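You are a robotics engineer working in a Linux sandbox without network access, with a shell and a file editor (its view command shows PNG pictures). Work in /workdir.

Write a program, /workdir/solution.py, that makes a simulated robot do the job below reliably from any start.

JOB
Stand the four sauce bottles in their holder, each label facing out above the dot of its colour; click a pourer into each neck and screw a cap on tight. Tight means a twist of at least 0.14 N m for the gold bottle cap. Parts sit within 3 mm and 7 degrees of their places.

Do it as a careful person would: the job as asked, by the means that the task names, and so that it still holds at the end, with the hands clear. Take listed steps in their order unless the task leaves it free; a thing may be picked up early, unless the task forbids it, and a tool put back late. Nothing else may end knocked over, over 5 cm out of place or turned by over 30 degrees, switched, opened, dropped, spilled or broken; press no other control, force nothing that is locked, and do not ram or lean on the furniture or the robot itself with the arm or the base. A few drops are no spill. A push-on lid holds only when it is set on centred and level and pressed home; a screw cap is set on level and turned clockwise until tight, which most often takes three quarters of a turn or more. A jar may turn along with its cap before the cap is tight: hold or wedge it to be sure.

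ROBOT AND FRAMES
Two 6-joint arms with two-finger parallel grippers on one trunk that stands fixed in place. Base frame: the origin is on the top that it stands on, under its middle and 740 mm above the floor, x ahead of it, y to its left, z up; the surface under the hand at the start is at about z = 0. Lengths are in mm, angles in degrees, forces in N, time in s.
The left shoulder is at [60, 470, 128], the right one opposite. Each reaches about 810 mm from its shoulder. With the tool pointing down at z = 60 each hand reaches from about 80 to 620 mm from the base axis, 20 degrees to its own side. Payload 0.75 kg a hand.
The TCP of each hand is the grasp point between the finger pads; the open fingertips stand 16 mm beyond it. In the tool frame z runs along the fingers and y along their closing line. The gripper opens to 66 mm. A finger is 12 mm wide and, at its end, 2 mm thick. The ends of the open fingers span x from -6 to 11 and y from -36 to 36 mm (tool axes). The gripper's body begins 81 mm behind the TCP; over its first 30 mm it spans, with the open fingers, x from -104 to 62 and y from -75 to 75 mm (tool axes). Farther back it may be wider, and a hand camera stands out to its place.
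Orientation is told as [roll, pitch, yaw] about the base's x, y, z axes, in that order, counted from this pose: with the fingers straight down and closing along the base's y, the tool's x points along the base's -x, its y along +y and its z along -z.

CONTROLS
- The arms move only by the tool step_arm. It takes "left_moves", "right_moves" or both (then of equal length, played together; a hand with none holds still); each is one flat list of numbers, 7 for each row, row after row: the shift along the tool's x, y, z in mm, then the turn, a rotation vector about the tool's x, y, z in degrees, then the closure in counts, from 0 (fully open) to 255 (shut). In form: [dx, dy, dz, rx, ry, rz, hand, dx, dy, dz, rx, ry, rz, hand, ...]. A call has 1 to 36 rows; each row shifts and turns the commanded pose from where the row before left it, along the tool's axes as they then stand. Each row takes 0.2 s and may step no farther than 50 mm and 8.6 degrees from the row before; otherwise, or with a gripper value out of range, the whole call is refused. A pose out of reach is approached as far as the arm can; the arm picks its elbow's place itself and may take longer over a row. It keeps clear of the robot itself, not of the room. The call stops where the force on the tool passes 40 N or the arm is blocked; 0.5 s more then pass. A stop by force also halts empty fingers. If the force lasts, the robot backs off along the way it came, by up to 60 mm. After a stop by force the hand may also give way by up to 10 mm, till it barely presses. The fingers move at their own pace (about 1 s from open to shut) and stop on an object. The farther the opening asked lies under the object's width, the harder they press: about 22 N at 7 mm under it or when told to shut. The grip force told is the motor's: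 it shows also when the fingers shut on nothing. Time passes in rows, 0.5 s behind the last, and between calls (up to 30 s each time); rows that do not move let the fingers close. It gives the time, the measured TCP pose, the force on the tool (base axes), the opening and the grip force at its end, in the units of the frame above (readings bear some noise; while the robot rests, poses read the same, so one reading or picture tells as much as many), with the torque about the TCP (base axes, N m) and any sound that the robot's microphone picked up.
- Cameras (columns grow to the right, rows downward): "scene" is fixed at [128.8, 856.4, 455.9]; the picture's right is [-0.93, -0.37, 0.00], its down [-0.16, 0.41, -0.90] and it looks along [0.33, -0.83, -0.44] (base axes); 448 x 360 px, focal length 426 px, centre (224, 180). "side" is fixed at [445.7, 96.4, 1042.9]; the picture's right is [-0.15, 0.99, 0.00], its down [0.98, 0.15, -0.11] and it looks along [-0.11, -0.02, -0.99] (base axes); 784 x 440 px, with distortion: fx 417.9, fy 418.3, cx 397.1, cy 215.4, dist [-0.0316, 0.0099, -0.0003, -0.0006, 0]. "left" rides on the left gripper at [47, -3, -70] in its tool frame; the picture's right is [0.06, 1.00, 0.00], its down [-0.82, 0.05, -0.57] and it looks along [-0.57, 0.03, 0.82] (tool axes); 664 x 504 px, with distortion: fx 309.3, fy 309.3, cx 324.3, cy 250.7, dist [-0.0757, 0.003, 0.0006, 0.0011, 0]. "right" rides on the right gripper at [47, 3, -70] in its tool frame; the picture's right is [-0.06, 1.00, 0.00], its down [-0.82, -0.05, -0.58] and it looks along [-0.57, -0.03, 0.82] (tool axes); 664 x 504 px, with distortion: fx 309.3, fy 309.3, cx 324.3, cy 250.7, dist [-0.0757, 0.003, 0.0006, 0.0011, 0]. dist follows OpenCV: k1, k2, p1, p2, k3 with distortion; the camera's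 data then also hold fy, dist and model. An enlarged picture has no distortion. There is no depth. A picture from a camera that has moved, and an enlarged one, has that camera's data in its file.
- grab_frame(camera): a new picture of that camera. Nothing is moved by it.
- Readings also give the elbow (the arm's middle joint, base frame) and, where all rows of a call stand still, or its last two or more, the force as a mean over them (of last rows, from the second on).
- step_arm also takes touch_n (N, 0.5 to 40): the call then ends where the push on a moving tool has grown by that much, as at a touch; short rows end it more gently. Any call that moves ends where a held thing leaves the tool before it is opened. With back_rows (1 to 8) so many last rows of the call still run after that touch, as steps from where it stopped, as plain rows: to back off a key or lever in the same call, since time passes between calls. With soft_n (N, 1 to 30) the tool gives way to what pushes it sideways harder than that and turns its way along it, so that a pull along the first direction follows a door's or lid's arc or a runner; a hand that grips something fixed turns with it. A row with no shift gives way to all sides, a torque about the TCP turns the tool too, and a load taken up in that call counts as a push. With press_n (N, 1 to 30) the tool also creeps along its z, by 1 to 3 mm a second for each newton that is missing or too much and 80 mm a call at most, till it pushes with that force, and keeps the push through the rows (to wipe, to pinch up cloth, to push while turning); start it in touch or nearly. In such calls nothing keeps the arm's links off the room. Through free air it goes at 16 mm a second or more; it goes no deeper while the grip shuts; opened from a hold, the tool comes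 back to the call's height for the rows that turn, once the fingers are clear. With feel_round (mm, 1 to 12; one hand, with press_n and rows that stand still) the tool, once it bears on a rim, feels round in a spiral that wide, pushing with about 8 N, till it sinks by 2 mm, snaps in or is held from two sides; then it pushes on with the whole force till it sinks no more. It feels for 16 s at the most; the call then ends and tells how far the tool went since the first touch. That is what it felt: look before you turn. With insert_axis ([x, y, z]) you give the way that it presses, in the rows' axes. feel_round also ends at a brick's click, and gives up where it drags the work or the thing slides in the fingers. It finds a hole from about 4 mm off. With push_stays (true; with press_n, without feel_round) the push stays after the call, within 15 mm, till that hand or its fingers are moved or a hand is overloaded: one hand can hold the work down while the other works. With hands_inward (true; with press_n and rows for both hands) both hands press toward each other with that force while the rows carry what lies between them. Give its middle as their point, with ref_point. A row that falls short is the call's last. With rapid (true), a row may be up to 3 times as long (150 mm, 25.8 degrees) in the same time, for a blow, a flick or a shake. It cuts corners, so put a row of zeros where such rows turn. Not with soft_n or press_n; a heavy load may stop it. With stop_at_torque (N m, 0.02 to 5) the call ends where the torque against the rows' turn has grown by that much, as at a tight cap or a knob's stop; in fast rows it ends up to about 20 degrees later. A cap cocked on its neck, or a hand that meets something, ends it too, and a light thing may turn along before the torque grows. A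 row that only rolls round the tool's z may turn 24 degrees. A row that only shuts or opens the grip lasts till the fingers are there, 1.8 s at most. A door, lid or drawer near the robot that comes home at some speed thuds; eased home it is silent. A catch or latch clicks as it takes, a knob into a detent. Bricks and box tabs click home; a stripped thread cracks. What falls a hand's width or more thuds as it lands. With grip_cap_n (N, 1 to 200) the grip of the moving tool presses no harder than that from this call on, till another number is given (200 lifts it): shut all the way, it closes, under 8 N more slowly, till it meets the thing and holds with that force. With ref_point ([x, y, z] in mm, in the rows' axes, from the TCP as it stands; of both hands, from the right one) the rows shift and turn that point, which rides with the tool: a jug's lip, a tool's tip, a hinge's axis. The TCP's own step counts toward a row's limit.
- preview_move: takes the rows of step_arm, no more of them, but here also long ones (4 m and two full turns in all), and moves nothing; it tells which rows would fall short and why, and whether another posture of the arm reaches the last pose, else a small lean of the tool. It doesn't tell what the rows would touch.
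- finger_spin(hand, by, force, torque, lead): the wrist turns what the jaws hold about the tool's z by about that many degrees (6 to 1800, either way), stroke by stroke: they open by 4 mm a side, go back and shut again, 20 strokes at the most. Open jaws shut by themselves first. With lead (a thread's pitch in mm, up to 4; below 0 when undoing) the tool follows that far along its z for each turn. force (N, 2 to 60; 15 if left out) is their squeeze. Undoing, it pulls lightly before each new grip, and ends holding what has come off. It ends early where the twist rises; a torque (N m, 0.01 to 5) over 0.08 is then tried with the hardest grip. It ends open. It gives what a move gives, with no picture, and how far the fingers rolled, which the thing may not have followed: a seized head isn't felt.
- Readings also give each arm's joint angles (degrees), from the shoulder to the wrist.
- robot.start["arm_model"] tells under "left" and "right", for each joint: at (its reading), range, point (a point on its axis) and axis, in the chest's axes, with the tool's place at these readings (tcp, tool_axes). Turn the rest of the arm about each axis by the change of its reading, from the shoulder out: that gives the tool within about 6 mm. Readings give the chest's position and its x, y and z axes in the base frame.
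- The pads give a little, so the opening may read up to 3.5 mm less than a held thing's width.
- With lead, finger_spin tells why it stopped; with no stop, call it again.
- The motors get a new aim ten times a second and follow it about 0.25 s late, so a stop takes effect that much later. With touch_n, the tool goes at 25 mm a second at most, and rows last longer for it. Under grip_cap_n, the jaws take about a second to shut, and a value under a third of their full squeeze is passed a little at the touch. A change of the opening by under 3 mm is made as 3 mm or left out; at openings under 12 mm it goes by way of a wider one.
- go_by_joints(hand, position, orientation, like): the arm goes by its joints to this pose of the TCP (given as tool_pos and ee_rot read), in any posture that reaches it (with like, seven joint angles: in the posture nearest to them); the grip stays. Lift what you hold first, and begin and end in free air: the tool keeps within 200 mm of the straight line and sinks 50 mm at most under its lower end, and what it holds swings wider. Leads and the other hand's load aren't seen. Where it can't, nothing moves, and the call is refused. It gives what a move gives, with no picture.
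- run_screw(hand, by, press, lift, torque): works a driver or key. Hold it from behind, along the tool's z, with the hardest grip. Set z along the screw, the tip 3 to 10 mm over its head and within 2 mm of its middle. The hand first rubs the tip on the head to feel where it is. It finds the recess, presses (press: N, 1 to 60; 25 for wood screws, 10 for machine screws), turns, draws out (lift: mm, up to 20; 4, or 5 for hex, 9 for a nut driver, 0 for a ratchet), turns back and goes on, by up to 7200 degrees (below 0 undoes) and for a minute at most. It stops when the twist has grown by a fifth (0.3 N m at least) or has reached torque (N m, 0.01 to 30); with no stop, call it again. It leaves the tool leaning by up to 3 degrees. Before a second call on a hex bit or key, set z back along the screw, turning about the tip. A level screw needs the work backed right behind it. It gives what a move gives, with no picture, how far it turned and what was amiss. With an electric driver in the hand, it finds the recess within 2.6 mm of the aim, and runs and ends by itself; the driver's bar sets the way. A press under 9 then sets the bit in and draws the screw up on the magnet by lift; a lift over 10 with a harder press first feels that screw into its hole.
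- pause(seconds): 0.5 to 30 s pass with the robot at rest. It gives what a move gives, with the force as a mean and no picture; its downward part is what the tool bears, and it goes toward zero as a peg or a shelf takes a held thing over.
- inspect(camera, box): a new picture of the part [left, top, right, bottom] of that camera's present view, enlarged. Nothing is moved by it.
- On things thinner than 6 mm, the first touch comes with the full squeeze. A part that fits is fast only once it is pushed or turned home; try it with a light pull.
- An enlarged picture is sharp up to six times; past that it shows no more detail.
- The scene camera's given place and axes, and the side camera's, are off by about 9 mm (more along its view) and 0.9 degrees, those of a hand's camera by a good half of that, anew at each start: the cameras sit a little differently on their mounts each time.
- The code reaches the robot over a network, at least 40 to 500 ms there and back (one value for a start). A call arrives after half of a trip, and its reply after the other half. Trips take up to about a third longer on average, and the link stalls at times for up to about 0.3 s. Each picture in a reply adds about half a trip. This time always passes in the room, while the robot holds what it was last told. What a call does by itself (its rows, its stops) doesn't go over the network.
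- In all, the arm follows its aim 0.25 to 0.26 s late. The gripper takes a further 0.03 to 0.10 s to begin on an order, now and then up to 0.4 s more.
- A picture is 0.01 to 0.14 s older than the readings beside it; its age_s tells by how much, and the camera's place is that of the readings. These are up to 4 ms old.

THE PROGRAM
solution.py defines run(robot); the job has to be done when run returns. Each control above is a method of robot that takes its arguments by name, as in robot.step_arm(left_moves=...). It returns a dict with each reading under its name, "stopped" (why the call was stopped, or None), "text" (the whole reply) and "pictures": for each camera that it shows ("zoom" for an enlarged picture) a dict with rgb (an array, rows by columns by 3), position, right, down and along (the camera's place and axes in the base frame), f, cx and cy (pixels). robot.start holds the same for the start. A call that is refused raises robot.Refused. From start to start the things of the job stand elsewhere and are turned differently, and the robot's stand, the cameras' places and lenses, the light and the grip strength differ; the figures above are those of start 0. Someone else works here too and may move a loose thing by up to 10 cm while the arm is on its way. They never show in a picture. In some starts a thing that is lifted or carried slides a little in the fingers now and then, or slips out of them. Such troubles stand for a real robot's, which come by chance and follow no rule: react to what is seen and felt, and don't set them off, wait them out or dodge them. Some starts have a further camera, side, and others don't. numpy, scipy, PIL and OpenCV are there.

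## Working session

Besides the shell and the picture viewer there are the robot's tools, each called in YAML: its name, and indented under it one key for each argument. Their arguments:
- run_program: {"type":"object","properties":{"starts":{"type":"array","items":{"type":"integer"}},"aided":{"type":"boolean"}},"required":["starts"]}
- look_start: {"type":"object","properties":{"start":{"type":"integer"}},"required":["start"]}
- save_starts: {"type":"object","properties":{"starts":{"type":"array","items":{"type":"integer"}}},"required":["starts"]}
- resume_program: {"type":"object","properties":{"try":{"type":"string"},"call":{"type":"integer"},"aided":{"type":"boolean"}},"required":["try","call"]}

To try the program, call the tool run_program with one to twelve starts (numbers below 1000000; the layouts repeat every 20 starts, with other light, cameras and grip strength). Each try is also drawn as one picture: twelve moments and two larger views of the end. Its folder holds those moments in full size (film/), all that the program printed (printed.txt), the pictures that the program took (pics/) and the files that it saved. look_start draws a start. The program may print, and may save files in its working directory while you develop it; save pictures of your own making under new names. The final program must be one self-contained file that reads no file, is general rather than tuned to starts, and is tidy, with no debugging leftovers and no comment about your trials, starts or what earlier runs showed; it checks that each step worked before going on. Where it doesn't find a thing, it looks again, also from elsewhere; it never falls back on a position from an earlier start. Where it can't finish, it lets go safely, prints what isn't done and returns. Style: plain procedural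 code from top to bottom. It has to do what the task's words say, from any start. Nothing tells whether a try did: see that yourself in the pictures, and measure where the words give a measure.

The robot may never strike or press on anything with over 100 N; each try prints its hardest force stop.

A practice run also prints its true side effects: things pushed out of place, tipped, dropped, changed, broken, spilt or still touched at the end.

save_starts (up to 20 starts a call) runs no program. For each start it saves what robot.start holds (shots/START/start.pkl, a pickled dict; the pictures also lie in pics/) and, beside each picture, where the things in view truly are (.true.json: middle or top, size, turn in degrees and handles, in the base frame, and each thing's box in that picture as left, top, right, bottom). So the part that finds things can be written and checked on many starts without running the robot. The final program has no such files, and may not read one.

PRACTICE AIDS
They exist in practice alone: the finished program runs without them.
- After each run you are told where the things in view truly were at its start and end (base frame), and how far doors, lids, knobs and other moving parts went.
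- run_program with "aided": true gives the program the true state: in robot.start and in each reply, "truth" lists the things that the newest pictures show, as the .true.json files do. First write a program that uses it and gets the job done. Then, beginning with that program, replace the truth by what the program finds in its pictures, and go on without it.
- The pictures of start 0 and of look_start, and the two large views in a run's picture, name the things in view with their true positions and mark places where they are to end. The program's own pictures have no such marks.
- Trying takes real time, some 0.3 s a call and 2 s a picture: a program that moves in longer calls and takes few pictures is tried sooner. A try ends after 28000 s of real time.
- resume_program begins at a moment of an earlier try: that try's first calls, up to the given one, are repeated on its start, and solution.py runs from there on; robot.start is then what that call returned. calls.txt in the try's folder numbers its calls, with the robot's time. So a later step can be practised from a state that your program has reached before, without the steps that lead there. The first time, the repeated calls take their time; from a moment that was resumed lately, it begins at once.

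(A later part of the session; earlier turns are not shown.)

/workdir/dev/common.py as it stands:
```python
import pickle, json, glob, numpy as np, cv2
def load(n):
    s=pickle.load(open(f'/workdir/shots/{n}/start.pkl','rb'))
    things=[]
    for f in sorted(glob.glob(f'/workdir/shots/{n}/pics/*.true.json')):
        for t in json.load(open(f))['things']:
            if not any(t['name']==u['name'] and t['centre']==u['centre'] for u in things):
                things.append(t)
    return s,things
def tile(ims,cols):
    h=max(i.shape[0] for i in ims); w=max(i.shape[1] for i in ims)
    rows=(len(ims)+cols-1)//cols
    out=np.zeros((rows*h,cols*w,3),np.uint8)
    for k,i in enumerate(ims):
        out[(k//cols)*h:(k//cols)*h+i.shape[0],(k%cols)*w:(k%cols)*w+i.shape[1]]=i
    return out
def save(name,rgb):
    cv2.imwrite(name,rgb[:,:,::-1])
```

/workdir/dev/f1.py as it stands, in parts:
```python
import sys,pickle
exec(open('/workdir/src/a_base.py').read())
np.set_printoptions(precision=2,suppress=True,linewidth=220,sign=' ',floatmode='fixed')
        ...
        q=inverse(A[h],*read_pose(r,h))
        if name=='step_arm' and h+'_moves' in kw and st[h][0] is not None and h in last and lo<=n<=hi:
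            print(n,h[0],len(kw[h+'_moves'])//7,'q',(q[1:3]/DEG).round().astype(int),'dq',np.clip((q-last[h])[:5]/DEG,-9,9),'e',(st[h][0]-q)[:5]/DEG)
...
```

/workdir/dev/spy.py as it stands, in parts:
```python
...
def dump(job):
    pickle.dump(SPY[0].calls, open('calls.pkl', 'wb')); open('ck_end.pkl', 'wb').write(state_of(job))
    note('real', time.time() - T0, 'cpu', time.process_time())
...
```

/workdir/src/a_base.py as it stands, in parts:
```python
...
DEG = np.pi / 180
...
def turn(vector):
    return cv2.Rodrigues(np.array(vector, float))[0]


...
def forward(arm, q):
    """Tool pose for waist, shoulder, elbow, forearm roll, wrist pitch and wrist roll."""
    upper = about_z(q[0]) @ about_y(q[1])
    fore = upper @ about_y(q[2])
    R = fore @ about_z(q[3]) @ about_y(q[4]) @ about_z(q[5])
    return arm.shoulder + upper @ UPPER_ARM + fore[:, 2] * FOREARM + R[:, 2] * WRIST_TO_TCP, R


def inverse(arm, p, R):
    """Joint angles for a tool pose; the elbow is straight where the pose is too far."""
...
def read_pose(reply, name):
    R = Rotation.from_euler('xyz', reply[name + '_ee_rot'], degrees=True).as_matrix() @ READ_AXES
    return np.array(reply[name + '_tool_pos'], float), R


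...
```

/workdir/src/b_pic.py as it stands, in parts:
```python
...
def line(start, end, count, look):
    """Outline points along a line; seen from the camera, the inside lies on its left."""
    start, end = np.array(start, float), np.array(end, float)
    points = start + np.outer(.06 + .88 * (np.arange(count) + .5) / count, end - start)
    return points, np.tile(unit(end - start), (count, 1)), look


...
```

```bash
cd /workdir && python3 - <<'EOF'
import pickle,numpy as np
for run in ('008_start13','009_start13','010_start13','011_start13'):
    C=pickle.load(open(f'runs/{run}/calls.pkl','rb'))
    last=None
    for c in C:
        n,name,kw,r=c[:4]
        if 'feel_round' in kw or 'press_n' in kw:
            print(run,n,{k:(v if not isinstance(v,list) else len(v)//7) for k,v in kw.items()},'dt',None if last is None else round(r['clock']-last,1), r['stopped'])
            print('    ',' | '.join(l for l in r['text'].split('\n') if not l.startswith(('chest','truth')) and 'joint' not in l and 'elbow' not in l)[:700])
        if 'clock' in r: last=r['clock']
EOF
grep -n "felt\|in hand\|lowered" runs/009_start13/say.txt runs/010_start13/say.txt | cut -c1-250 | head -30; sed -n 1,200p runs/008_start13/say.txt | cut -c1-200
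```

```text
008_start13 128 {'left_moves': 10, 'press_n': 20, 'feel_round': 3} dt 10.4 stopped in row 10 (left hand): it sank and bears again, or is held from two sides; the commanded pose is now the measured one
     clock: 274.6 | left_tool_pos: [241.8, -5.5, 133.1] | left_ee_rot: [-0.2, -0.7, -72.5] | left_force: [1.2, -4.9, 1.7] | left_mean force: [0.38, -3.03, 13.9] | left_ft_torque: [-0.03, -0.03, 0.02] | left_grip_width: 12.0 | left_grasp_force: 33.0 | right_tool_pos: [320.4, -480.3, 305.0] | right_ee_rot: [-0.1, -1.1, 0.2] | right_force: [-0.1, -0.4, -0.2] | right_mean force: [0.2, 0.16, 0.08] | right_ft_torque: [0.01, 0.01, -0.04] | right_grip_width: 66.0 | right_grasp_force: 0.1 | the left tool went since the first touch: [1.7, -6.2, -8.3] | heard: snap | stopped in row 10 (left hand): it sank and bears again, or is held from two sides; the commanded pose is now the measured one
008_start13 159 {'right_moves': 10, 'press_n': 6} dt 3.0 None
     clock: 333.4 | left_tool_pos: [319.1, 479.0, 303.6] | left_ee_rot: [-0.7, -0.4, 2.6] | left_force: [3.0, 1.4, -0.1] | left_mean force: [2.43, 0.18, 0.64] | left_ft_torque: [0.0, 0.0, 0.0] | left_grip_width: 40.0 | left_grasp_force: 0.0 | right_tool_pos: [239.9, -9.1, 138.2] | right_ee_rot: [1.0, 0.2, 62.2] | right_force: [5.3, 12.7, 3.5] | right_mean force: [5.74, 13.49, 3.25] | right_ft_torque: [-0.37, 0.15, 0.02] | right_grip_width: 30.9 | right_grasp_force: 33.2
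009_start13 164 {'right_moves': 10, 'press_n': 5} dt 3.1 None
     clock: 346.2 | left_tool_pos: [318.7, 478.5, 303.8] | left_ee_rot: [-0.6, -0.5, 2.5] | left_force: [2.0, 0.9, -0.3] | left_mean force: [1.97, 0.58, 0.13] | left_ft_torque: [-0.05, -0.08, -0.04] | left_grip_width: 40.0 | left_grasp_force: 0.1 | right_tool_pos: [237.8, -7.8, 142.0] | right_ee_rot: [-1.7, -0.4, -126.9] | right_force: [4.1, 9.2, 19.6] | right_mean force: [1.38, 1.53, 9.6] | right_ft_torque: [-0.54, -0.02, 0.0] | right_grip_width: 30.9 | right_grasp_force: 33.3
009_start13 166 {'right_moves': 4, 'press_n': 4} dt 2.5 None
     clock: 348.7 | left_tool_pos: [318.6, 478.4, 303.8] | left_ee_rot: [-0.6, -0.5, 2.5] | left_force: [1.7, 0.8, -0.4] | left_ft_torque: [-0.09, -0.06, -0.03] | left_grip_width: 40.0 | left_grasp_force: 0.1 | right_tool_pos: [239.7, -8.0, 143.2] | right_ee_rot: [-0.9, -1.3, -174.1] | right_force: [-2.4, -10.9, 3.3] | right_ft_torque: [0.25, -0.3, 0.04] | right_grip_width: 30.9 | right_grasp_force: 33.1
009_start13 168 {'right_moves': 4, 'press_n': 4} dt 2.4 None
     clock: 351.1 | left_tool_pos: [318.6, 478.4, 303.9] | left_ee_rot: [-0.6, -0.5, 2.5] | left_force: [2.4, 1.8, 0.9] | left_ft_torque: [-0.09, -0.07, -0.03] | left_grip_width: 40.0 | left_grasp_force: 0.1 | right_tool_pos: [240.2, -9.9, 143.2] | right_ee_rot: [0.8, -1.2, 137.8] | right_force: [-1.5, -10.1, 6.0] | right_ft_torque: [-0.05, 0.01, 0.09] | right_grip_width: 30.9 | right_grasp_force: 33.3
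009_start13 169 {'right_moves': 4, 'press_n': 4} dt 1.7 None
     clock: 352.8 | left_tool_pos: [318.5, 478.4, 304.0] | left_ee_rot: [-0.6, -0.5, 2.5] | left_force: [1.2, 0.8, -0.1] | left_ft_torque: [-0.04, -0.03, -0.01] | left_grip_width: 40.0 | left_grasp_force: 0.1 | right_tool_pos: [240.7, -10.5, 143.1] | right_ee_rot: [1.6, -0.3, 89.8] | right_force: [-0.4, -9.6, 4.0] | right_ft_torque: [0.11, -0.24, 0.1] | right_grip_width: 30.9 | right_grasp_force: 32.8
009_start13 171 {'right_moves': 4, 'press_n': 4} dt 2.5 None
     clock: 355.3 | left_tool_pos: [318.4, 478.4, 304.0] | left_ee_rot: [-0.6, -0.5, 2.5] | left_force: [2.3, -0.1, 0.1] | left_ft_torque: [-0.04, -0.02, -0.09] | left_grip_width: 40.0 | left_grasp_force: 0.0 | right_tool_pos: [237.7, -8.4, 142.3] | right_ee_rot: [1.7, 0.9, 41.7] | right_force: [0.1, -0.4, 9.8] | right_ft_torque: [-0.27, 0.01, 0.06] | right_grip_width: 30.9 | right_grasp_force: 33.0
009_start13 172 {'right_moves': 4, 'press_n': 4} dt 1.8 None
     clock: 357.1 | left_tool_pos: [318.4, 478.4, 304.1] | left_ee_rot: [-0.6, -0.5, 2.5] | left_force: [1.4, 0.0, -0.2] | left_ft_torque: [-0.09, -0.03, -0.01] | left_grip_width: 40.0 | left_grasp_force: 0.0 | right_tool_pos: [237.5, -8.1, 135.5] | right_ee_rot: [-0.3, 2.0, -6.3] | right_force: [5.8, 9.5, 12.6] | right_ft_torque: [-0.59, 0.26, 0.06] | right_grip_width: 30.9 | right_grasp_force: 33.0
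009_start13 174 {'right_moves': 4, 'press_n': 4} dt 2.4 None
     clock: 359.5 | left_tool_pos: [318.4, 478.4, 304.1] | left_ee_rot: [-0.5, -0.6, 2.5] | left_force: [1.0, -0.1, 1.0] | left_ft_torque: [-0.05, -0.01, -0.02] | left_grip_width: 40.0 | left_grasp_force: 0.1 | right_tool_pos: [237.8, -7.9, 135.0] | right_ee_rot: [-1.5, 1.1, -54.3] | right_force: [5.0, 9.4, 15.2] | right_ft_torque: [-0.43, 0.29, 0.05] | right_grip_width: 30.9 | right_grasp_force: 33.5
009_start13 175 {'right_moves': 4, 'press_n': 4} dt 1.7 None
     clock: 361.2 | left_tool_pos: [318.3, 478.4, 304.2] | left_ee_rot: [-0.5, -0.6, 2.5] | left_force: [0.5, -0.3, -0.2] | left_ft_torque: [-0.04, -0.03, -0.02] | left_grip_width: 40.0 | left_grasp_force: 0.1 | right_tool_pos: [238.7, -8.3, 134.6] | right_ee_rot: [-1.8, -0.3, -102.6] | right_force: [-0.6, -2.7, 2.9] | right_ft_torque: [0.0, 0.04, 0.03] | right_grip_width: 30.9 | right_grasp_force: 33.5
009_start13 180 {'right_moves': 27, 'press_n': 4, 'stop_at_torque': 0.2} dt 6.4 None
     clock: 375.5 | left_tool_pos: [318.1, 478.4, 304.7] | left_ee_rot: [-0.5, -0.6, 2.5] | left_force: [0.5, -0.6, 0.4] | left_ft_torque: [-0.02, -0.02, 0.01] | left_grip_width: 40.0 | left_grasp_force: 0.0 | right_tool_pos: [239.1, -9.7, 126.8] | right_ee_rot: [-1.8, 0.0, -90.3] | right_force: [-3.4, -13.4, -0.1] | right_ft_torque: [0.42, -0.39, 0.04] | right_grip_width: 31.4 | right_grasp_force: 33.2
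009_start13 185 {'right_moves': 27, 'press_n': 4, 'stop_at_torque': 0.2} dt 6.3 None
     clock: 389.4 | left_tool_pos: [317.9, 478.4, 304.9] | left_ee_rot: [-0.5, -0.6, 2.5] | left_force: [0.5, -0.1, 0.9] | left_ft_torque: [0.0, 0.0, -0.02] | left_grip_width: 40.0 | left_grasp_force: 0.1 | right_tool_pos: [238.1, -9.8, 119.8] | right_ee_rot: [-1.5, 0.1, -80.0] | right_force: [5.0, 4.7, 15.0] | right_ft_torque: [-0.51, 0.14, 0.04] | right_grip_width: 31.4 | right_grasp_force: 32.9
010_start13 164 {'right_moves': 10, 'press_n': 8, 'feel_round': 3} dt 18.0 None
     clock: 361.1 | left_tool_pos: [318.3, 478.3, 304.2] | left_ee_rot: [-0.5, -0.6, 2.5] | left_force: [1.4, 0.7, -0.3] | left_mean force: [1.69, 0.48, 0.18] | left_ft_torque: [-0.02, -0.03, -0.04] | left_grip_width: 40.0 | left_grasp_force: 0.1 | right_tool_pos: [238.3, -8.5, 134.6] | right_ee_rot: [-1.7, -0.2, -127.3] | right_force: [-5.1, -14.6, 5.8] | right_mean force: [1.3, -0.44, 12.34] | right_ft_torque: [0.38, -0.18, 0.04] | right_grip_width: 30.9 | right_grasp_force: 33.0 | the right tool went since the first touch: [-0.6, -0.2, -4.9]
010_start13 166 {'right_moves': 20, 'press_n': 3, 'stop_at_torque': 0.2} dt 5.7 None
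     clock: 366.8 | left_tool_pos: [318.2, 478.3, 304.3] | left_ee_rot: [-0.5, -0.6, 2.5] | left_force: [0.5, 0.6, 0.4] | left_ft_torque: [0.0, -0.03, -0.01] | left_grip_width: 40.0 | left_grasp_force: 0.0 | right_tool_pos: [238.5, -8.8, 131.1] | right_ee_rot: [-1.7, 0.5, -86.1] | right_force: [-1.8, -6.0, 7.3] | right_ft_torque: [-0.24, -0.13, 0.06] | right_grip_width: 30.9 | right_grasp_force: 33.2
010_start13 171 {'right_moves': 20, 'press_n': 3, 'stop_at_torque': 0.2} dt 4.9 None
     clock: 379.5 | left_tool_pos: [318.0, 478.3, 304.5] | left_ee_rot: [-0.5, -0.6, 2.5] | left_force: [1.3, 0.4, 0.2] | left_ft_torque: [-0.02, 0.04, 0.0] | left_grip_width: 40.0 | left_grasp_force: 0.0 | right_tool_pos: [238.9, -9.4, 117.5] | right_ee_rot: [-1.8, -0.1, -91.4] | right_force: [1.8, 2.3, 12.6] | right_ft_torque: [-0.25, 0.04, 0.06] | right_grip_width: 31.8 | right_grasp_force: 33.5
011_start13 163 {'right_moves': 5, 'press_n': 8, 'feel_round': 3} dt 17.8 None
     clock: 359.9 | left_tool_pos: [318.3, 478.6, 304.4] | left_ee_rot: [-0.5, -0.6, 2.5] | left_force: [1.0, 0.0, -0.6] | left_mean force: [1.75, 0.56, 0.28] | left_ft_torque: [-0.04, -0.06, -0.08] | left_grip_width: 40.0 | left_grasp_force: 0.0 | right_tool_pos: [236.7, -6.7, 141.7] | right_ee_rot: [-1.6, 0.3, -127.1] | right_force: [-1.1, -2.1, 13.4] | right_mean force: [0.76, -0.06, 13.01] | right_ft_torque: [0.04, -0.4, 0.11] | right_grip_width: 30.9 | right_grasp_force: 32.8 | the right tool went since the first touch: [-0.4, 0.5, -0.6]
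011_start13 165 {'right_moves': 14, 'press_n': 3, 'stop_at_torque': 0.2} dt 4.5 None
     clock: 364.4 | left_tool_pos: [318.2, 478.5, 304.5] | left_ee_rot: [-0.5, -0.6, 2.5] | left_force: [1.7, 0.1, 0.2] | left_ft_torque: [-0.02, -0.02, -0.02] | left_grip_width: 40.0 | left_grasp_force: 0.0 | right_tool_pos: [240.9, -10.4, 142.3] | right_ee_rot: [-1.4, 0.1, -88.6] | right_force: [3.0, 1.7, 11.4] | right_ft_torque: [-0.46, 0.1, 0.07] | right_grip_width: 30.9 | right_grasp_force: 33.0
runs/009_start13/say.txt:1:159 lowered [-1.33  1.96  0.88] [-6.60 -17.40 -5.80] 
runs/009_start13/say.txt:2:161 in hand [-0.02 -1.01 25.38] was [-0.1   1.18 24.94] tilt 0 yaw 124.00 51.18 width 30.90
runs/009_start13/say.txt:3:162 lowered [ 2.38 -1.07 -3.51] [7.10 18.60 3.70] 
runs/009_start13/say.txt:4:163 lowered [-1.88  2.01 -0.39] [3.00 4.20 5.20] 
runs/009_start13/say.txt:6:165 in hand [ 0.03 -1.17 24.5 ] was [-0.02 -1.01 25.38] tilt 0 yaw 124.00 50.77 width 30.90
runs/009_start13/say.txt:8:167 in hand [-0.89  0.02 24.7 ] was [ 0.03 -1.17 24.5 ] tilt 1 yaw 76.00 3.56 width 30.90
runs/009_start13/say.txt:11:170 in hand [-0.59  0.87 25.57] was [-0.89  0.02 24.7 ] tilt 2 yaw -19.00 -92.52 width 30.90
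runs/009_start13/say.txt:14:173 in hand [ 0.46  0.35 24.9 ] was [-0.59  0.87 25.57] tilt 1 yaw -115.00 171.39 width 30.90
runs/009_start13/say.txt:17:176 in hand [ 0.34 -0.81 25.03] was [ 0.46  0.35 24.9 ] tilt 0 yaw 148.00 75.09 width 30.90
runs/009_start13/say.txt:21:181 in hand [ 1.99 -1.19 20.25] was [ 0.34 -0.81 25.03] tilt 0 yaw -173.00 87.44 width 31.40
runs/009_start13/say.txt:25:186 in hand [ 3.35 -0.7  15.27] was [ 1.99 -1.19 20.25] tilt 0 yaw -133.00 97.77 width 31.40
runs/010_start13/say.txt:1:159 lowered [-1.33  1.96  0.88] [-6.60 -17.40 -5.80] 
runs/010_start13/say.txt:2:161 in hand [-0.54 -1.49 25.38] was [-0.1   1.18 24.94] tilt 0 yaw 124.00 51.08 width 30.90
runs/010_start13/say.txt:3:162 lowered [ 1.78 -0.77 -3.  ] [6.90 18.20 3.80] 
runs/010_start13/say.txt:4:163 lowered [-1.56  1.39 -2.11] [3.30 4.90 5.10] 
runs/010_start13/say.txt:5:164 felt the right tool went since the first touch: [-0.6, -0.2, -4.9] [240.37  -3.42 133.1 ] [-5.10 -14.60 5.80] 361.10
runs/010_start13/say.txt:6:165 in hand [-0.59 -1.36 24.11] was [-0.54 -1.49 25.38] tilt 0 yaw 124.00 50.41 width 30.90
runs/010_start13/say.txt:8:167 in hand [-0.04 -0.52 23.55] was [-0.59 -1.36 24.11] tilt 0 yaw 165.00 91.63 width 30.90
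runs/010_start13/say.txt:12:172 in hand [ 2.86 -0.05 11.95] was [-0.04 -0.52 23.55] tilt 1 yaw -154.00 86.37 width 31.80
runs/010_start13/say.txt:23:184 in hand [47.84 10.91  9.13] was [ 2.86 -0.05 11.95] tilt 23 yaw -141.00 87.05 width 0.00
runs/010_start13/say.txt:34:196 in hand [ 33.1  -22.03   5.02] was [47.84 10.91  9.13] tilt 2 yaw 62.00 85.87 width 0.00
runs/010_start13/say.txt:45:208 in hand [ 12.82 -42.88   2.97] was [ 33.1  -22.03   5.02] tilt 0 yaw 58.00 86.08 width 0.00
runs/010_start13/say.txt:62:226 in hand [-41.77 -18.89   5.86] was [ 12.82 -42.88   2.97] tilt 0 yaw 6.00 6.30 width 0.00
48 survey [276.07   7.6    0.  ] 19.06 [0.14 0.17 0.18 0.21 0.31 0.15 0.12 0.14 0.12 0.16 0.29 0.14 0.14] [l l r r r l l l l r r r r] [1.00 1.00]
48 shift [3.07 0.6  0.  ] 15
49 CHECKPOINT surveyed
54 before settle [-0.26  0.87 -0.39]
55 at grip [ 1.31 -0.67 -0.83]
60 settled [-2.24 -1.52  2.78]
62 closed bottle 42.50 33.20 
65 in hand [ 5.72  0.08 69.71] was [ 3.  0. 66.] tilt 0 yaw 19.00 19.37 width 42.50
67 lowered [-2.81 -3.31 -6.66] [3.00 -3.30 3.40] 
72 settled [0.74 1.95 1.58]
73 in hand [ 4.44 -0.02 70.3 ] was [ 5.72  0.08 69.71] tilt 0 yaw 19.00 19.32 width 42.50
74 lowered [-0.16 -1.87  6.01] [7.20 -8.70 12.10] 
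75 lowered [0.14 0.22 0.1 ] [5.50 -9.40 10.60] 
76 released [381.48  43.78   9.08] 
78 bottle at [0.05 0.86 0.  ] 0.00
83 before settle [-0.35  0.78 -0.3 ]
84 at grip [-0.44  1.43 -0.2 ]
89 settled [ 0.53 -1.63 -0.3 ]
91 closed bottle 42.50 33.00 
94 in hand [ 2.89 -0.51 64.46] was [ 3.  0. 66.] tilt 0 yaw 20.00 19.62 width 42.50
96 lowered [ 0.9  -0.11 -1.13] [-0.90 2.10 1.60] 
101 settled [ 2.27 -2.58  4.14]
102 in hand [ 3.94  0.18 64.54] was [ 2.89 -0.51 64.46] tilt 1 yaw 19.00 18.67 width 42.50
103 lowered [-1.01  0.    5.92] [3.80 -5.50 11.90] 
104 lowered [0.18 1.51 0.37] [3.30 -10.00 16.80] 
105 released [241.5   -2.84   9.38] 
107 bottle at [-0.02  0.05  0.  ] 0.00
112 before settle [-1.06 -1.21  0.68]
113 at grip [1.66 1.41 1.54]
114 settled [-0.26 -0.14  0.41]
116 closed pourer 12.00 32.60 
119 in hand [ 2.84 -0.26 27.45] was [ 2.5  0.  29.5] tilt 0 yaw -55.00 105.10 width 12.00
120 lowered [  2.47  -2.21 -12.28] [3.20 -12.90 15.60] 
125 settled [0.17 2.88 0.8 ]
126 in hand [ 1.96 -0.69 28.27] was [ 2.84 -0.26 27.45] tilt 0 yaw -55.00 105.43 width 12.00
127 CHECKPOINT pourer above neck
128 pressed the left tool went since the first touch: [1.7, -6.2, -8.3] | heard: snap | stopped in row 10 (left hand): it sank and bears again, or is held from two sides; the commanded pose is now the
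129 in hand [ 3.55 -0.59 27.86] was [ 1.96 -0.69 28.27] tilt 3 yaw -57.00 105.19 width 12.00
130 released [242.07  -7.4  105.  ] 
133 [{'name': 'white pourer', 'centre': [471.0, 204.0, 12.0], 'size': [26.0, 26.0, 23.0], 'yaw': -178.0, 'tilt': 0, 'foot_top_z': [0.0, 23.0]} {'name': 'white pourer', 'centre': [359.0, 339.0, 12.0], 
139 before settle [-1.05  2.95 -0.19]
140 at grip [ 1.34 -1.5   1.14]
145 settled [-4.19  0.15 -3.32]
147 closed cap 30.90 32.80 
150 in hand [-0.19  1.32 24.67] was [ 1.  0. 28.] tilt 1 yaw -48.00 -120.28 width 30.90
151 lowered [  0.75   4.92 -10.82] [1.90 2.00 4.50] 
156 settled [ 0.88 -0.86  1.28]
157 in hand [-0.1   1.18 24.94] was [-0.19  1.32 24.67] tilt 1 yaw -48.00 -120.22 width 30.90
158 CHECKPOINT cap above neck
159 pressed  [241.98  -3.99 136.73] [5.30 12.70 3.50]
160 in hand [-0.03  0.33 25.74] was [-0.1   1.18 24.94] tilt 2 yaw -47.00 -120.09 width 30.90
161 spun fingers rolled: 170.0 | strokes: 5 [242.13  -3.42 120.45] 66.00
162 in hand [-1.56 -0.76 11.4 ] was [-0.03  0.33 25.74] tilt 0 yaw 145.00 71.99 width 66.00
163 released [241.07  -4.4  109.  ] 
166 real 366.81 cpu 15.06
```

```bash
cd /workdir && cat > dev/f2.py <<'EOF'
import pickle,sys,numpy as np
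exec(open('/workdir/src/a_base.py').read())
np.set_printoptions(precision=2,suppress=True,linewidth=200)
import matplotlib; matplotlib.use('Agg'); import matplotlib.pyplot as plt
arms={n:Record(name=n,shoulder=np.array([60.,470.*s,128.])) for n,s in (('left',1),('right',-1))}
D=[]
for run in sys.argv[1:]:
    C=pickle.load(open(f'runs/{run}/calls.pkl','rb')); last={}
    for n,name,kw,r,st in C:
        if 'left_tool_pos' not in r: continue
        for an,a in arms.items():
            q=inverse(a,*read_pose(r,an))
            if name=='step_arm' and an+'_moves' in kw and an in last and st and st[an][0] is not None and len(kw)==1 and not r['stopped']:
                rows=np.array(kw[an+'_moves']).reshape(-1,7)
                # direction of the last part of the command path
                p,R=forward(a,st[an][0]); qs=[st[an][0]]
                for row in rows[::-1]:
                    R=R@turn(row[3:6]*DEG).T; p=p-R@row[:3]; qs.append(inverse(a,p,R))
                qs=np.array(qs[::-1]); d=np.zeros(6)
                for j in range(6):
                    x=qs[:,j]; k=len(x)-1
                    while k>0 and abs(x[k]-x[k-1])<1e-5: k-=1
                    if k==0: continue
                    s=np.sign(x[k]-x[k-1]); m=k
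                    while m>0 and s*(x[m]-x[m-1])>-1e-4: m-=1
                    d[j]=x[-1]-x[m]
                D.append(np.r_[an=='left',q,(st[an][0]-q)/DEG,d/DEG,(q-last[an])/DEG,r[an+'_grip_width'],forward(a,q)[0][2]])
            last[an]=q
D=np.array(D); pickle.dump(D,open('/tmp/D.pkl','wb'))
q=D[:,1:7];lag=D[:,7:13];d=D[:,13:19];dq=D[:,19:25]
el=59.55*np.cos(q[:,1])+300*np.sin(q[:,1]); fo=300*np.sin(q[:,1]+q[:,2]); to=200*np.sin(q[:,1]+q[:,2]+q[:,4])
X=[el+fo,el+fo,fo,q[:,4]/DEG,to,q[:,5]/DEG]
fig,ax=plt.subplots(2,3,figsize=(15,9))
for j in range(6):
    A=ax[j//3,j%3]; thr=[.8,3,1.5,1,1,1][j]
    for s,c in ((1,'r'),(-1,'b')):
        for l,m in ((1,'o'),(0,'x')):
            k=(s*d[:,j]>thr)&(D[:,0]==l)&(abs(dq[:,j])>.3); A.plot(X[j][k],lag[k,j],c+m,ms=5)
    A.set_title(str(j)); A.grid()
plt.tight_layout(); plt.savefig('view/lag.png',dpi=80)
EOF
python3 dev/f2.py 007_start13 008_start13 009_start13 011_start13 006_start15 2>&1 | tail -3 || true; ls runs/006_start15 runs/007_start13
```

```text
    import matplotlib; matplotlib.use('Agg'); import matplotlib.pyplot as plt
    ^^^^^^^^^^^^^^^^^
ModuleNotFoundError: No module named 'matplotlib'
runs/006_start15:
calls.txt
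film
film.png
log.pkl
pics
printed.txt
say.txt
solution.py
trace.txt

runs/007_start13:
calls.pkl
calls.txt
ck_end.pkl
film
film.png
pics
printed.txt
say.txt
solution.py
```

```bash
cd /workdir && cat > dev/plot.py <<'EOF'
import numpy as np, cv2
COL={'r':(0,0,220),'b':(220,0,0),'g':(0,150,0),'k':(0,0,0),'m':(200,0,200),'c':(180,160,0)}
def panel(series,title='',w=480,h=360):
    im=np.full((h,w,3),255,np.uint8); xs=np.concatenate([s[0] for s in series]); ys=np.concatenate([s[1] for s in series])
    if not len(xs): return im
    x0,x1,y0,y1=xs.min(),xs.max()+1e-6,ys.min(),ys.max()+1e-6
    P=lambda x,y:(int(45+(x-x0)/(x1-x0)*(w-60)),int(h-25-(y-y0)/(y1-y0)*(h-50)))
    def ticks(a,b):
        s=10**np.floor(np.log10((b-a)/2)); s*=[1,2,5][min(2,int((b-a)/s/7))]; return np.arange(np.ceil(a/s)*s,b,s)
    for t in ticks(x0,x1): cv2.line(im,P(t,y0),P(t,y1),(225,)*3); cv2.putText(im,'%g'%round(t,4),(P(t,0)[0]-10,h-8),0,.38,0)
    for t in ticks(y0,y1): cv2.line(im,P(x0,t),P(x1,t),(225,)*3); cv2.putText(im,'%g'%round(t,4),(2,P(0,t)[1]+4),0,.38,0)
    for x,y,f in series:
        for a,b in zip(x,y):
            cv2.circle(im,P(a,b),3,COL[f[0]],1) if f[1]=='o' else cv2.drawMarker(im,P(a,b),COL[f[0]],cv2.MARKER_TILTED_CROSS,6)
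    cv2.putText(im,title,(50,15),0,.5,0); return im
def sheet(panels,cols,name):
    while len(panels)%cols: panels.append(np.full_like(panels[0],255))
    cv2.imwrite(name,np.vstack([np.hstack(panels[i:i+cols]) for i in range(0,len(panels),cols)]))
EOF
python3 - <<'EOF'
s=open('/workdir/dev/f2.py').read()
s=s.replace("import matplotlib; matplotlib.use('Agg'); import matplotlib.pyplot as plt","sys.path.insert(0,'/workdir/dev'); from plot import *")
i=s.index('fig,ax=')
s=s[:i]+'''P=[]
for j in range(6):
    thr=[.8,3,1.5,1,1,1][j]; S=[]
    for s,c in ((1,'r'),(-1,'b')):
        for l,m in ((1,'o'),(0,'x')):
            k=(s*d[:,j]>thr)&(D[:,0]==l)&(abs(dq[:,j])>.3); S.append((X[j][k],lag[k,j],c+m))
    P.append(panel(S,str(j)))
sheet(P,3,'view/lag.png')
'''
open('/workdir/dev/f2.py','w').write(s)
EOF
python3 dev/f2.py 007_start13 008_start13 009_start13 011_start13
```

```text
(no output)
```

View /workdir/view/lag.png

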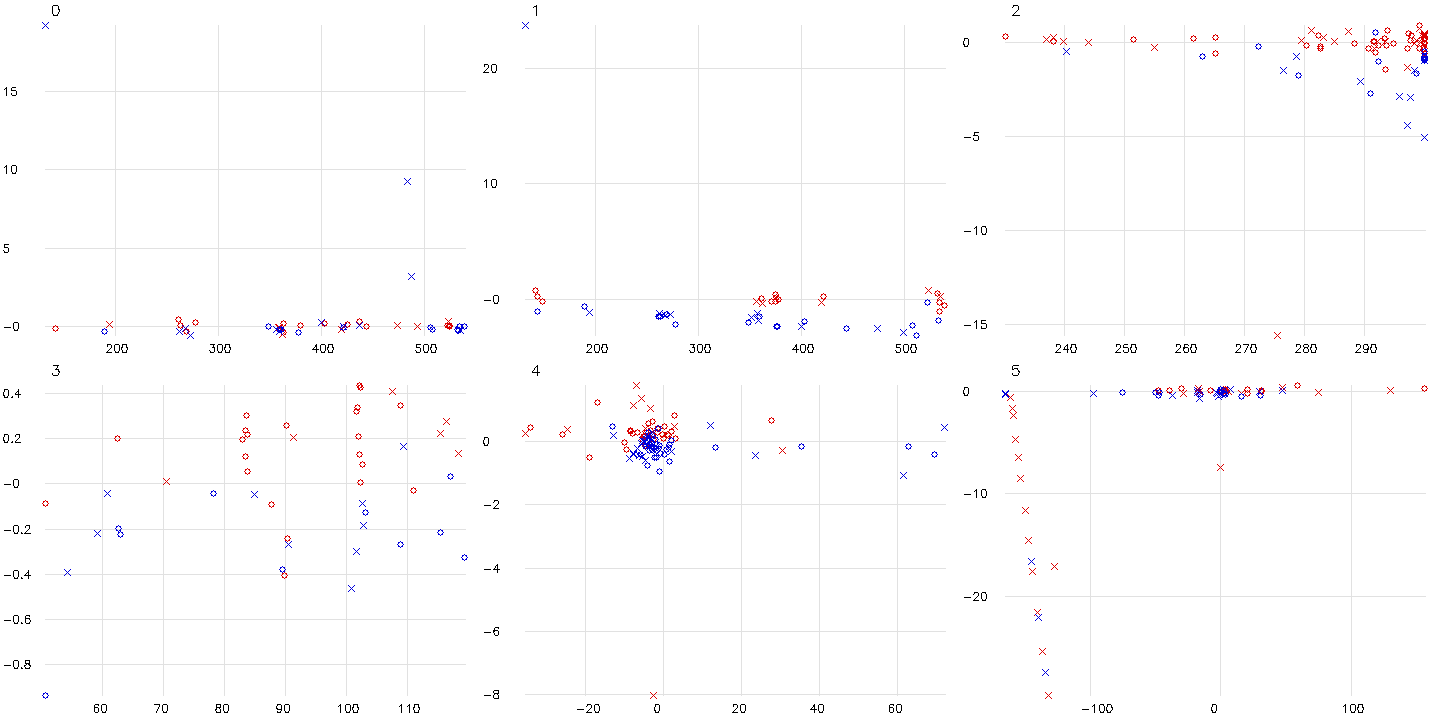

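```bash
cd /workdir && python3 - <<'EOF'
import sys; sys.path.insert(0,'dev')
from common import *
L=lambda n:cv2.imread(f'runs/008_start13/pics/{n}.png')[:,:,::-1]
save('view/a.png',tile([L(n) for n in ('007_left','010_left','012_left','015_left','017_left','020_left')],3))
save('view/b.png',tile([L(n) for n in ('065_left','068_left','083_left','117_left','127_left','137_left')],3))
EOF
ls runs/008_start13/pics/*.png | tr '\n' ' ' | sed 's/runs.008_start13.pics.//g'
```

```text
000_left.png 000_right.png 000_scene.png 000_side.png 007_left.png 010_left.png 012_left.png 015_left.png 017_left.png 020_left.png 024_right.png 026_right.png 029_right.png 031_right.png 034_right.png 036_right.png 040_left.png 043_left.png 045_left.png 048_left.png 052_right.png 055_right.png 057_right.png 060_right.png 065_left.png 068_left.png 083_left.png 084_left.png 092_left.png 098_left.png 101_left.png 103_left.png 117_left.png 118_left.png 127_left.png 132_left.png 135_left.png 137_left.png 146_left.png 154_left.png 158_left.png 162_left.png 166_right.png 168_right.png 181_right.png 189_right.png 192_right.png 195_right.png 199_right.png 
```

View /workdir/view/a.png

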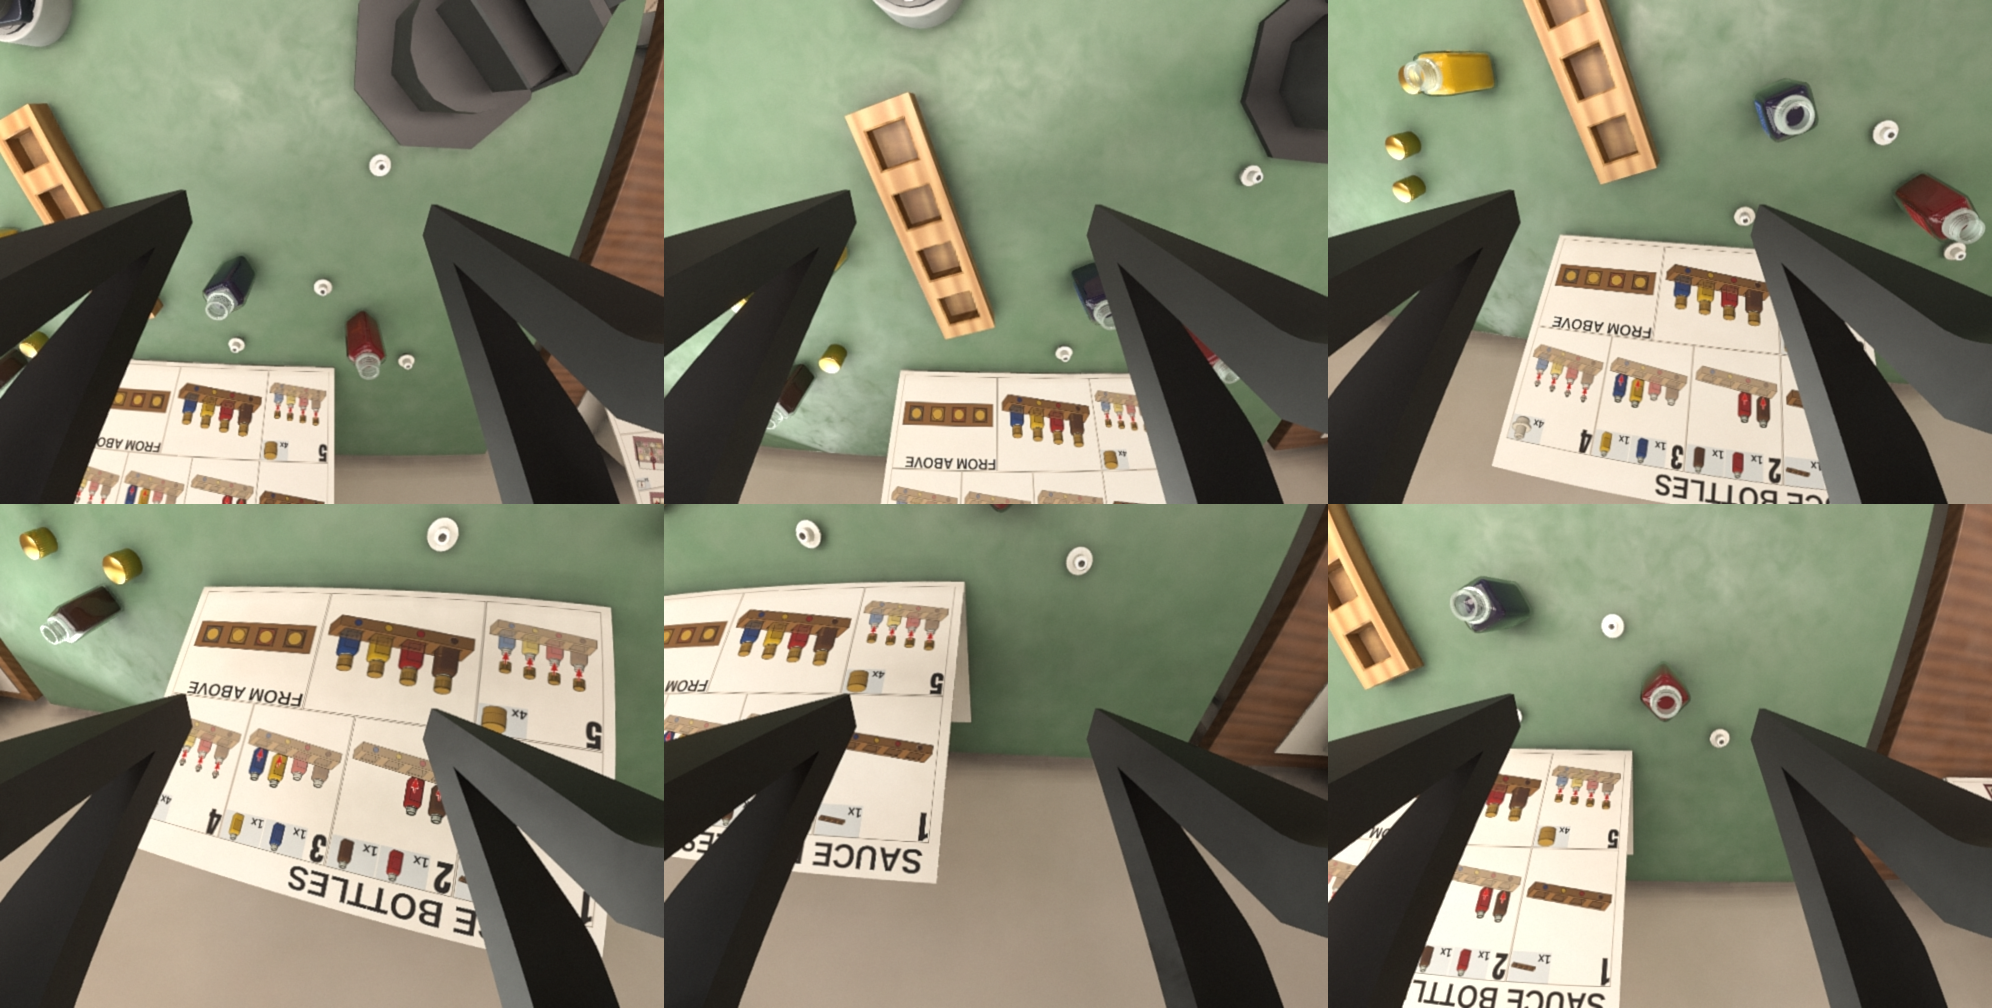

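View /workdir/view/b.png

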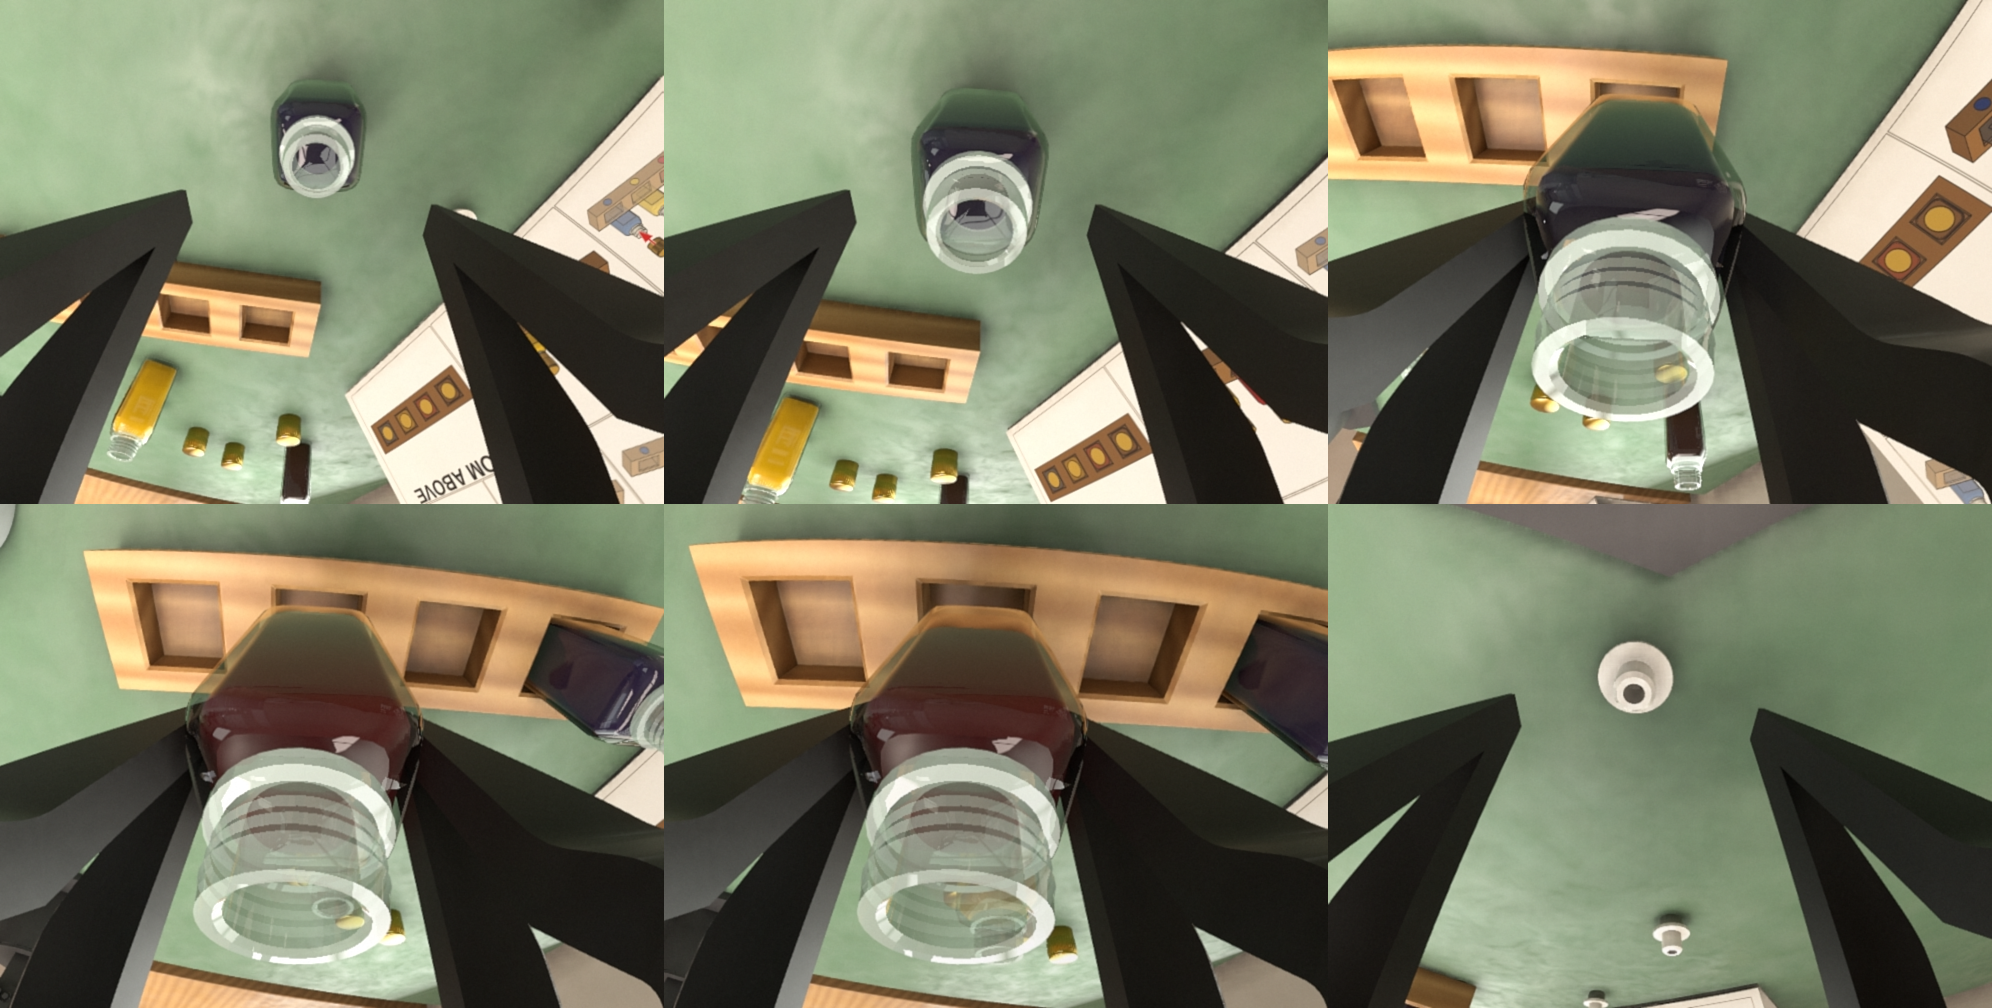

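```bash
cd /workdir && python3 - <<'EOF'
import sys,glob; sys.path.insert(0,'dev')
from common import *
L=lambda n:cv2.imread(f'runs/008_start13/pics/{n}.png')[:,:,::-1]
save('view/a.png',tile([L(n) for n in ('146_left','154_left','158_left','162_left','168_right','189_right')],3))
fs=sorted(glob.glob('runs/011_start13/pics/*.png'))+sorted(glob.glob('runs/012_start13/pics/*.png')); print(fs)
M=lambda f:cv2.imread(f)[:,:,::-1]
fs=[f for f in fs if 'right' in f and '000' not in f]
save('view/b.png',tile([M(fs[i]) for i in (0,2,4,8,9,-1)],3))
EOF
```

```text
['runs/011_start13/pics/199_right.png', 'runs/011_start13/pics/201_right.png', 'runs/011_start13/pics/205_right.png', 'runs/011_start13/pics/210_right.png', 'runs/011_start13/pics/214_right.png', 'runs/011_start13/pics/219_right.png', 'runs/011_start13/pics/223_right.png', 'runs/011_start13/pics/228_right.png', 'runs/011_start13/pics/232_right.png', 'runs/011_start13/pics/248_right.png', 'runs/012_start13/pics/252_right.png', 'runs/012_start13/pics/258_right.png', 'runs/012_start13/pics/262_right.png', 'runs/012_start13/pics/267_right.png', 'runs/012_start13/pics/271_right.png', 'runs/012_start13/pics/275_right.png', 'runs/012_start13/pics/279_right.png', 'runs/012_start13/pics/283_right.png', 'runs/012_start13/pics/288_right.png', 'runs/012_start13/pics/290_right.png', 'runs/012_start13/pics/292_right.png', 'runs/012_start13/pics/295_right.png']
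```

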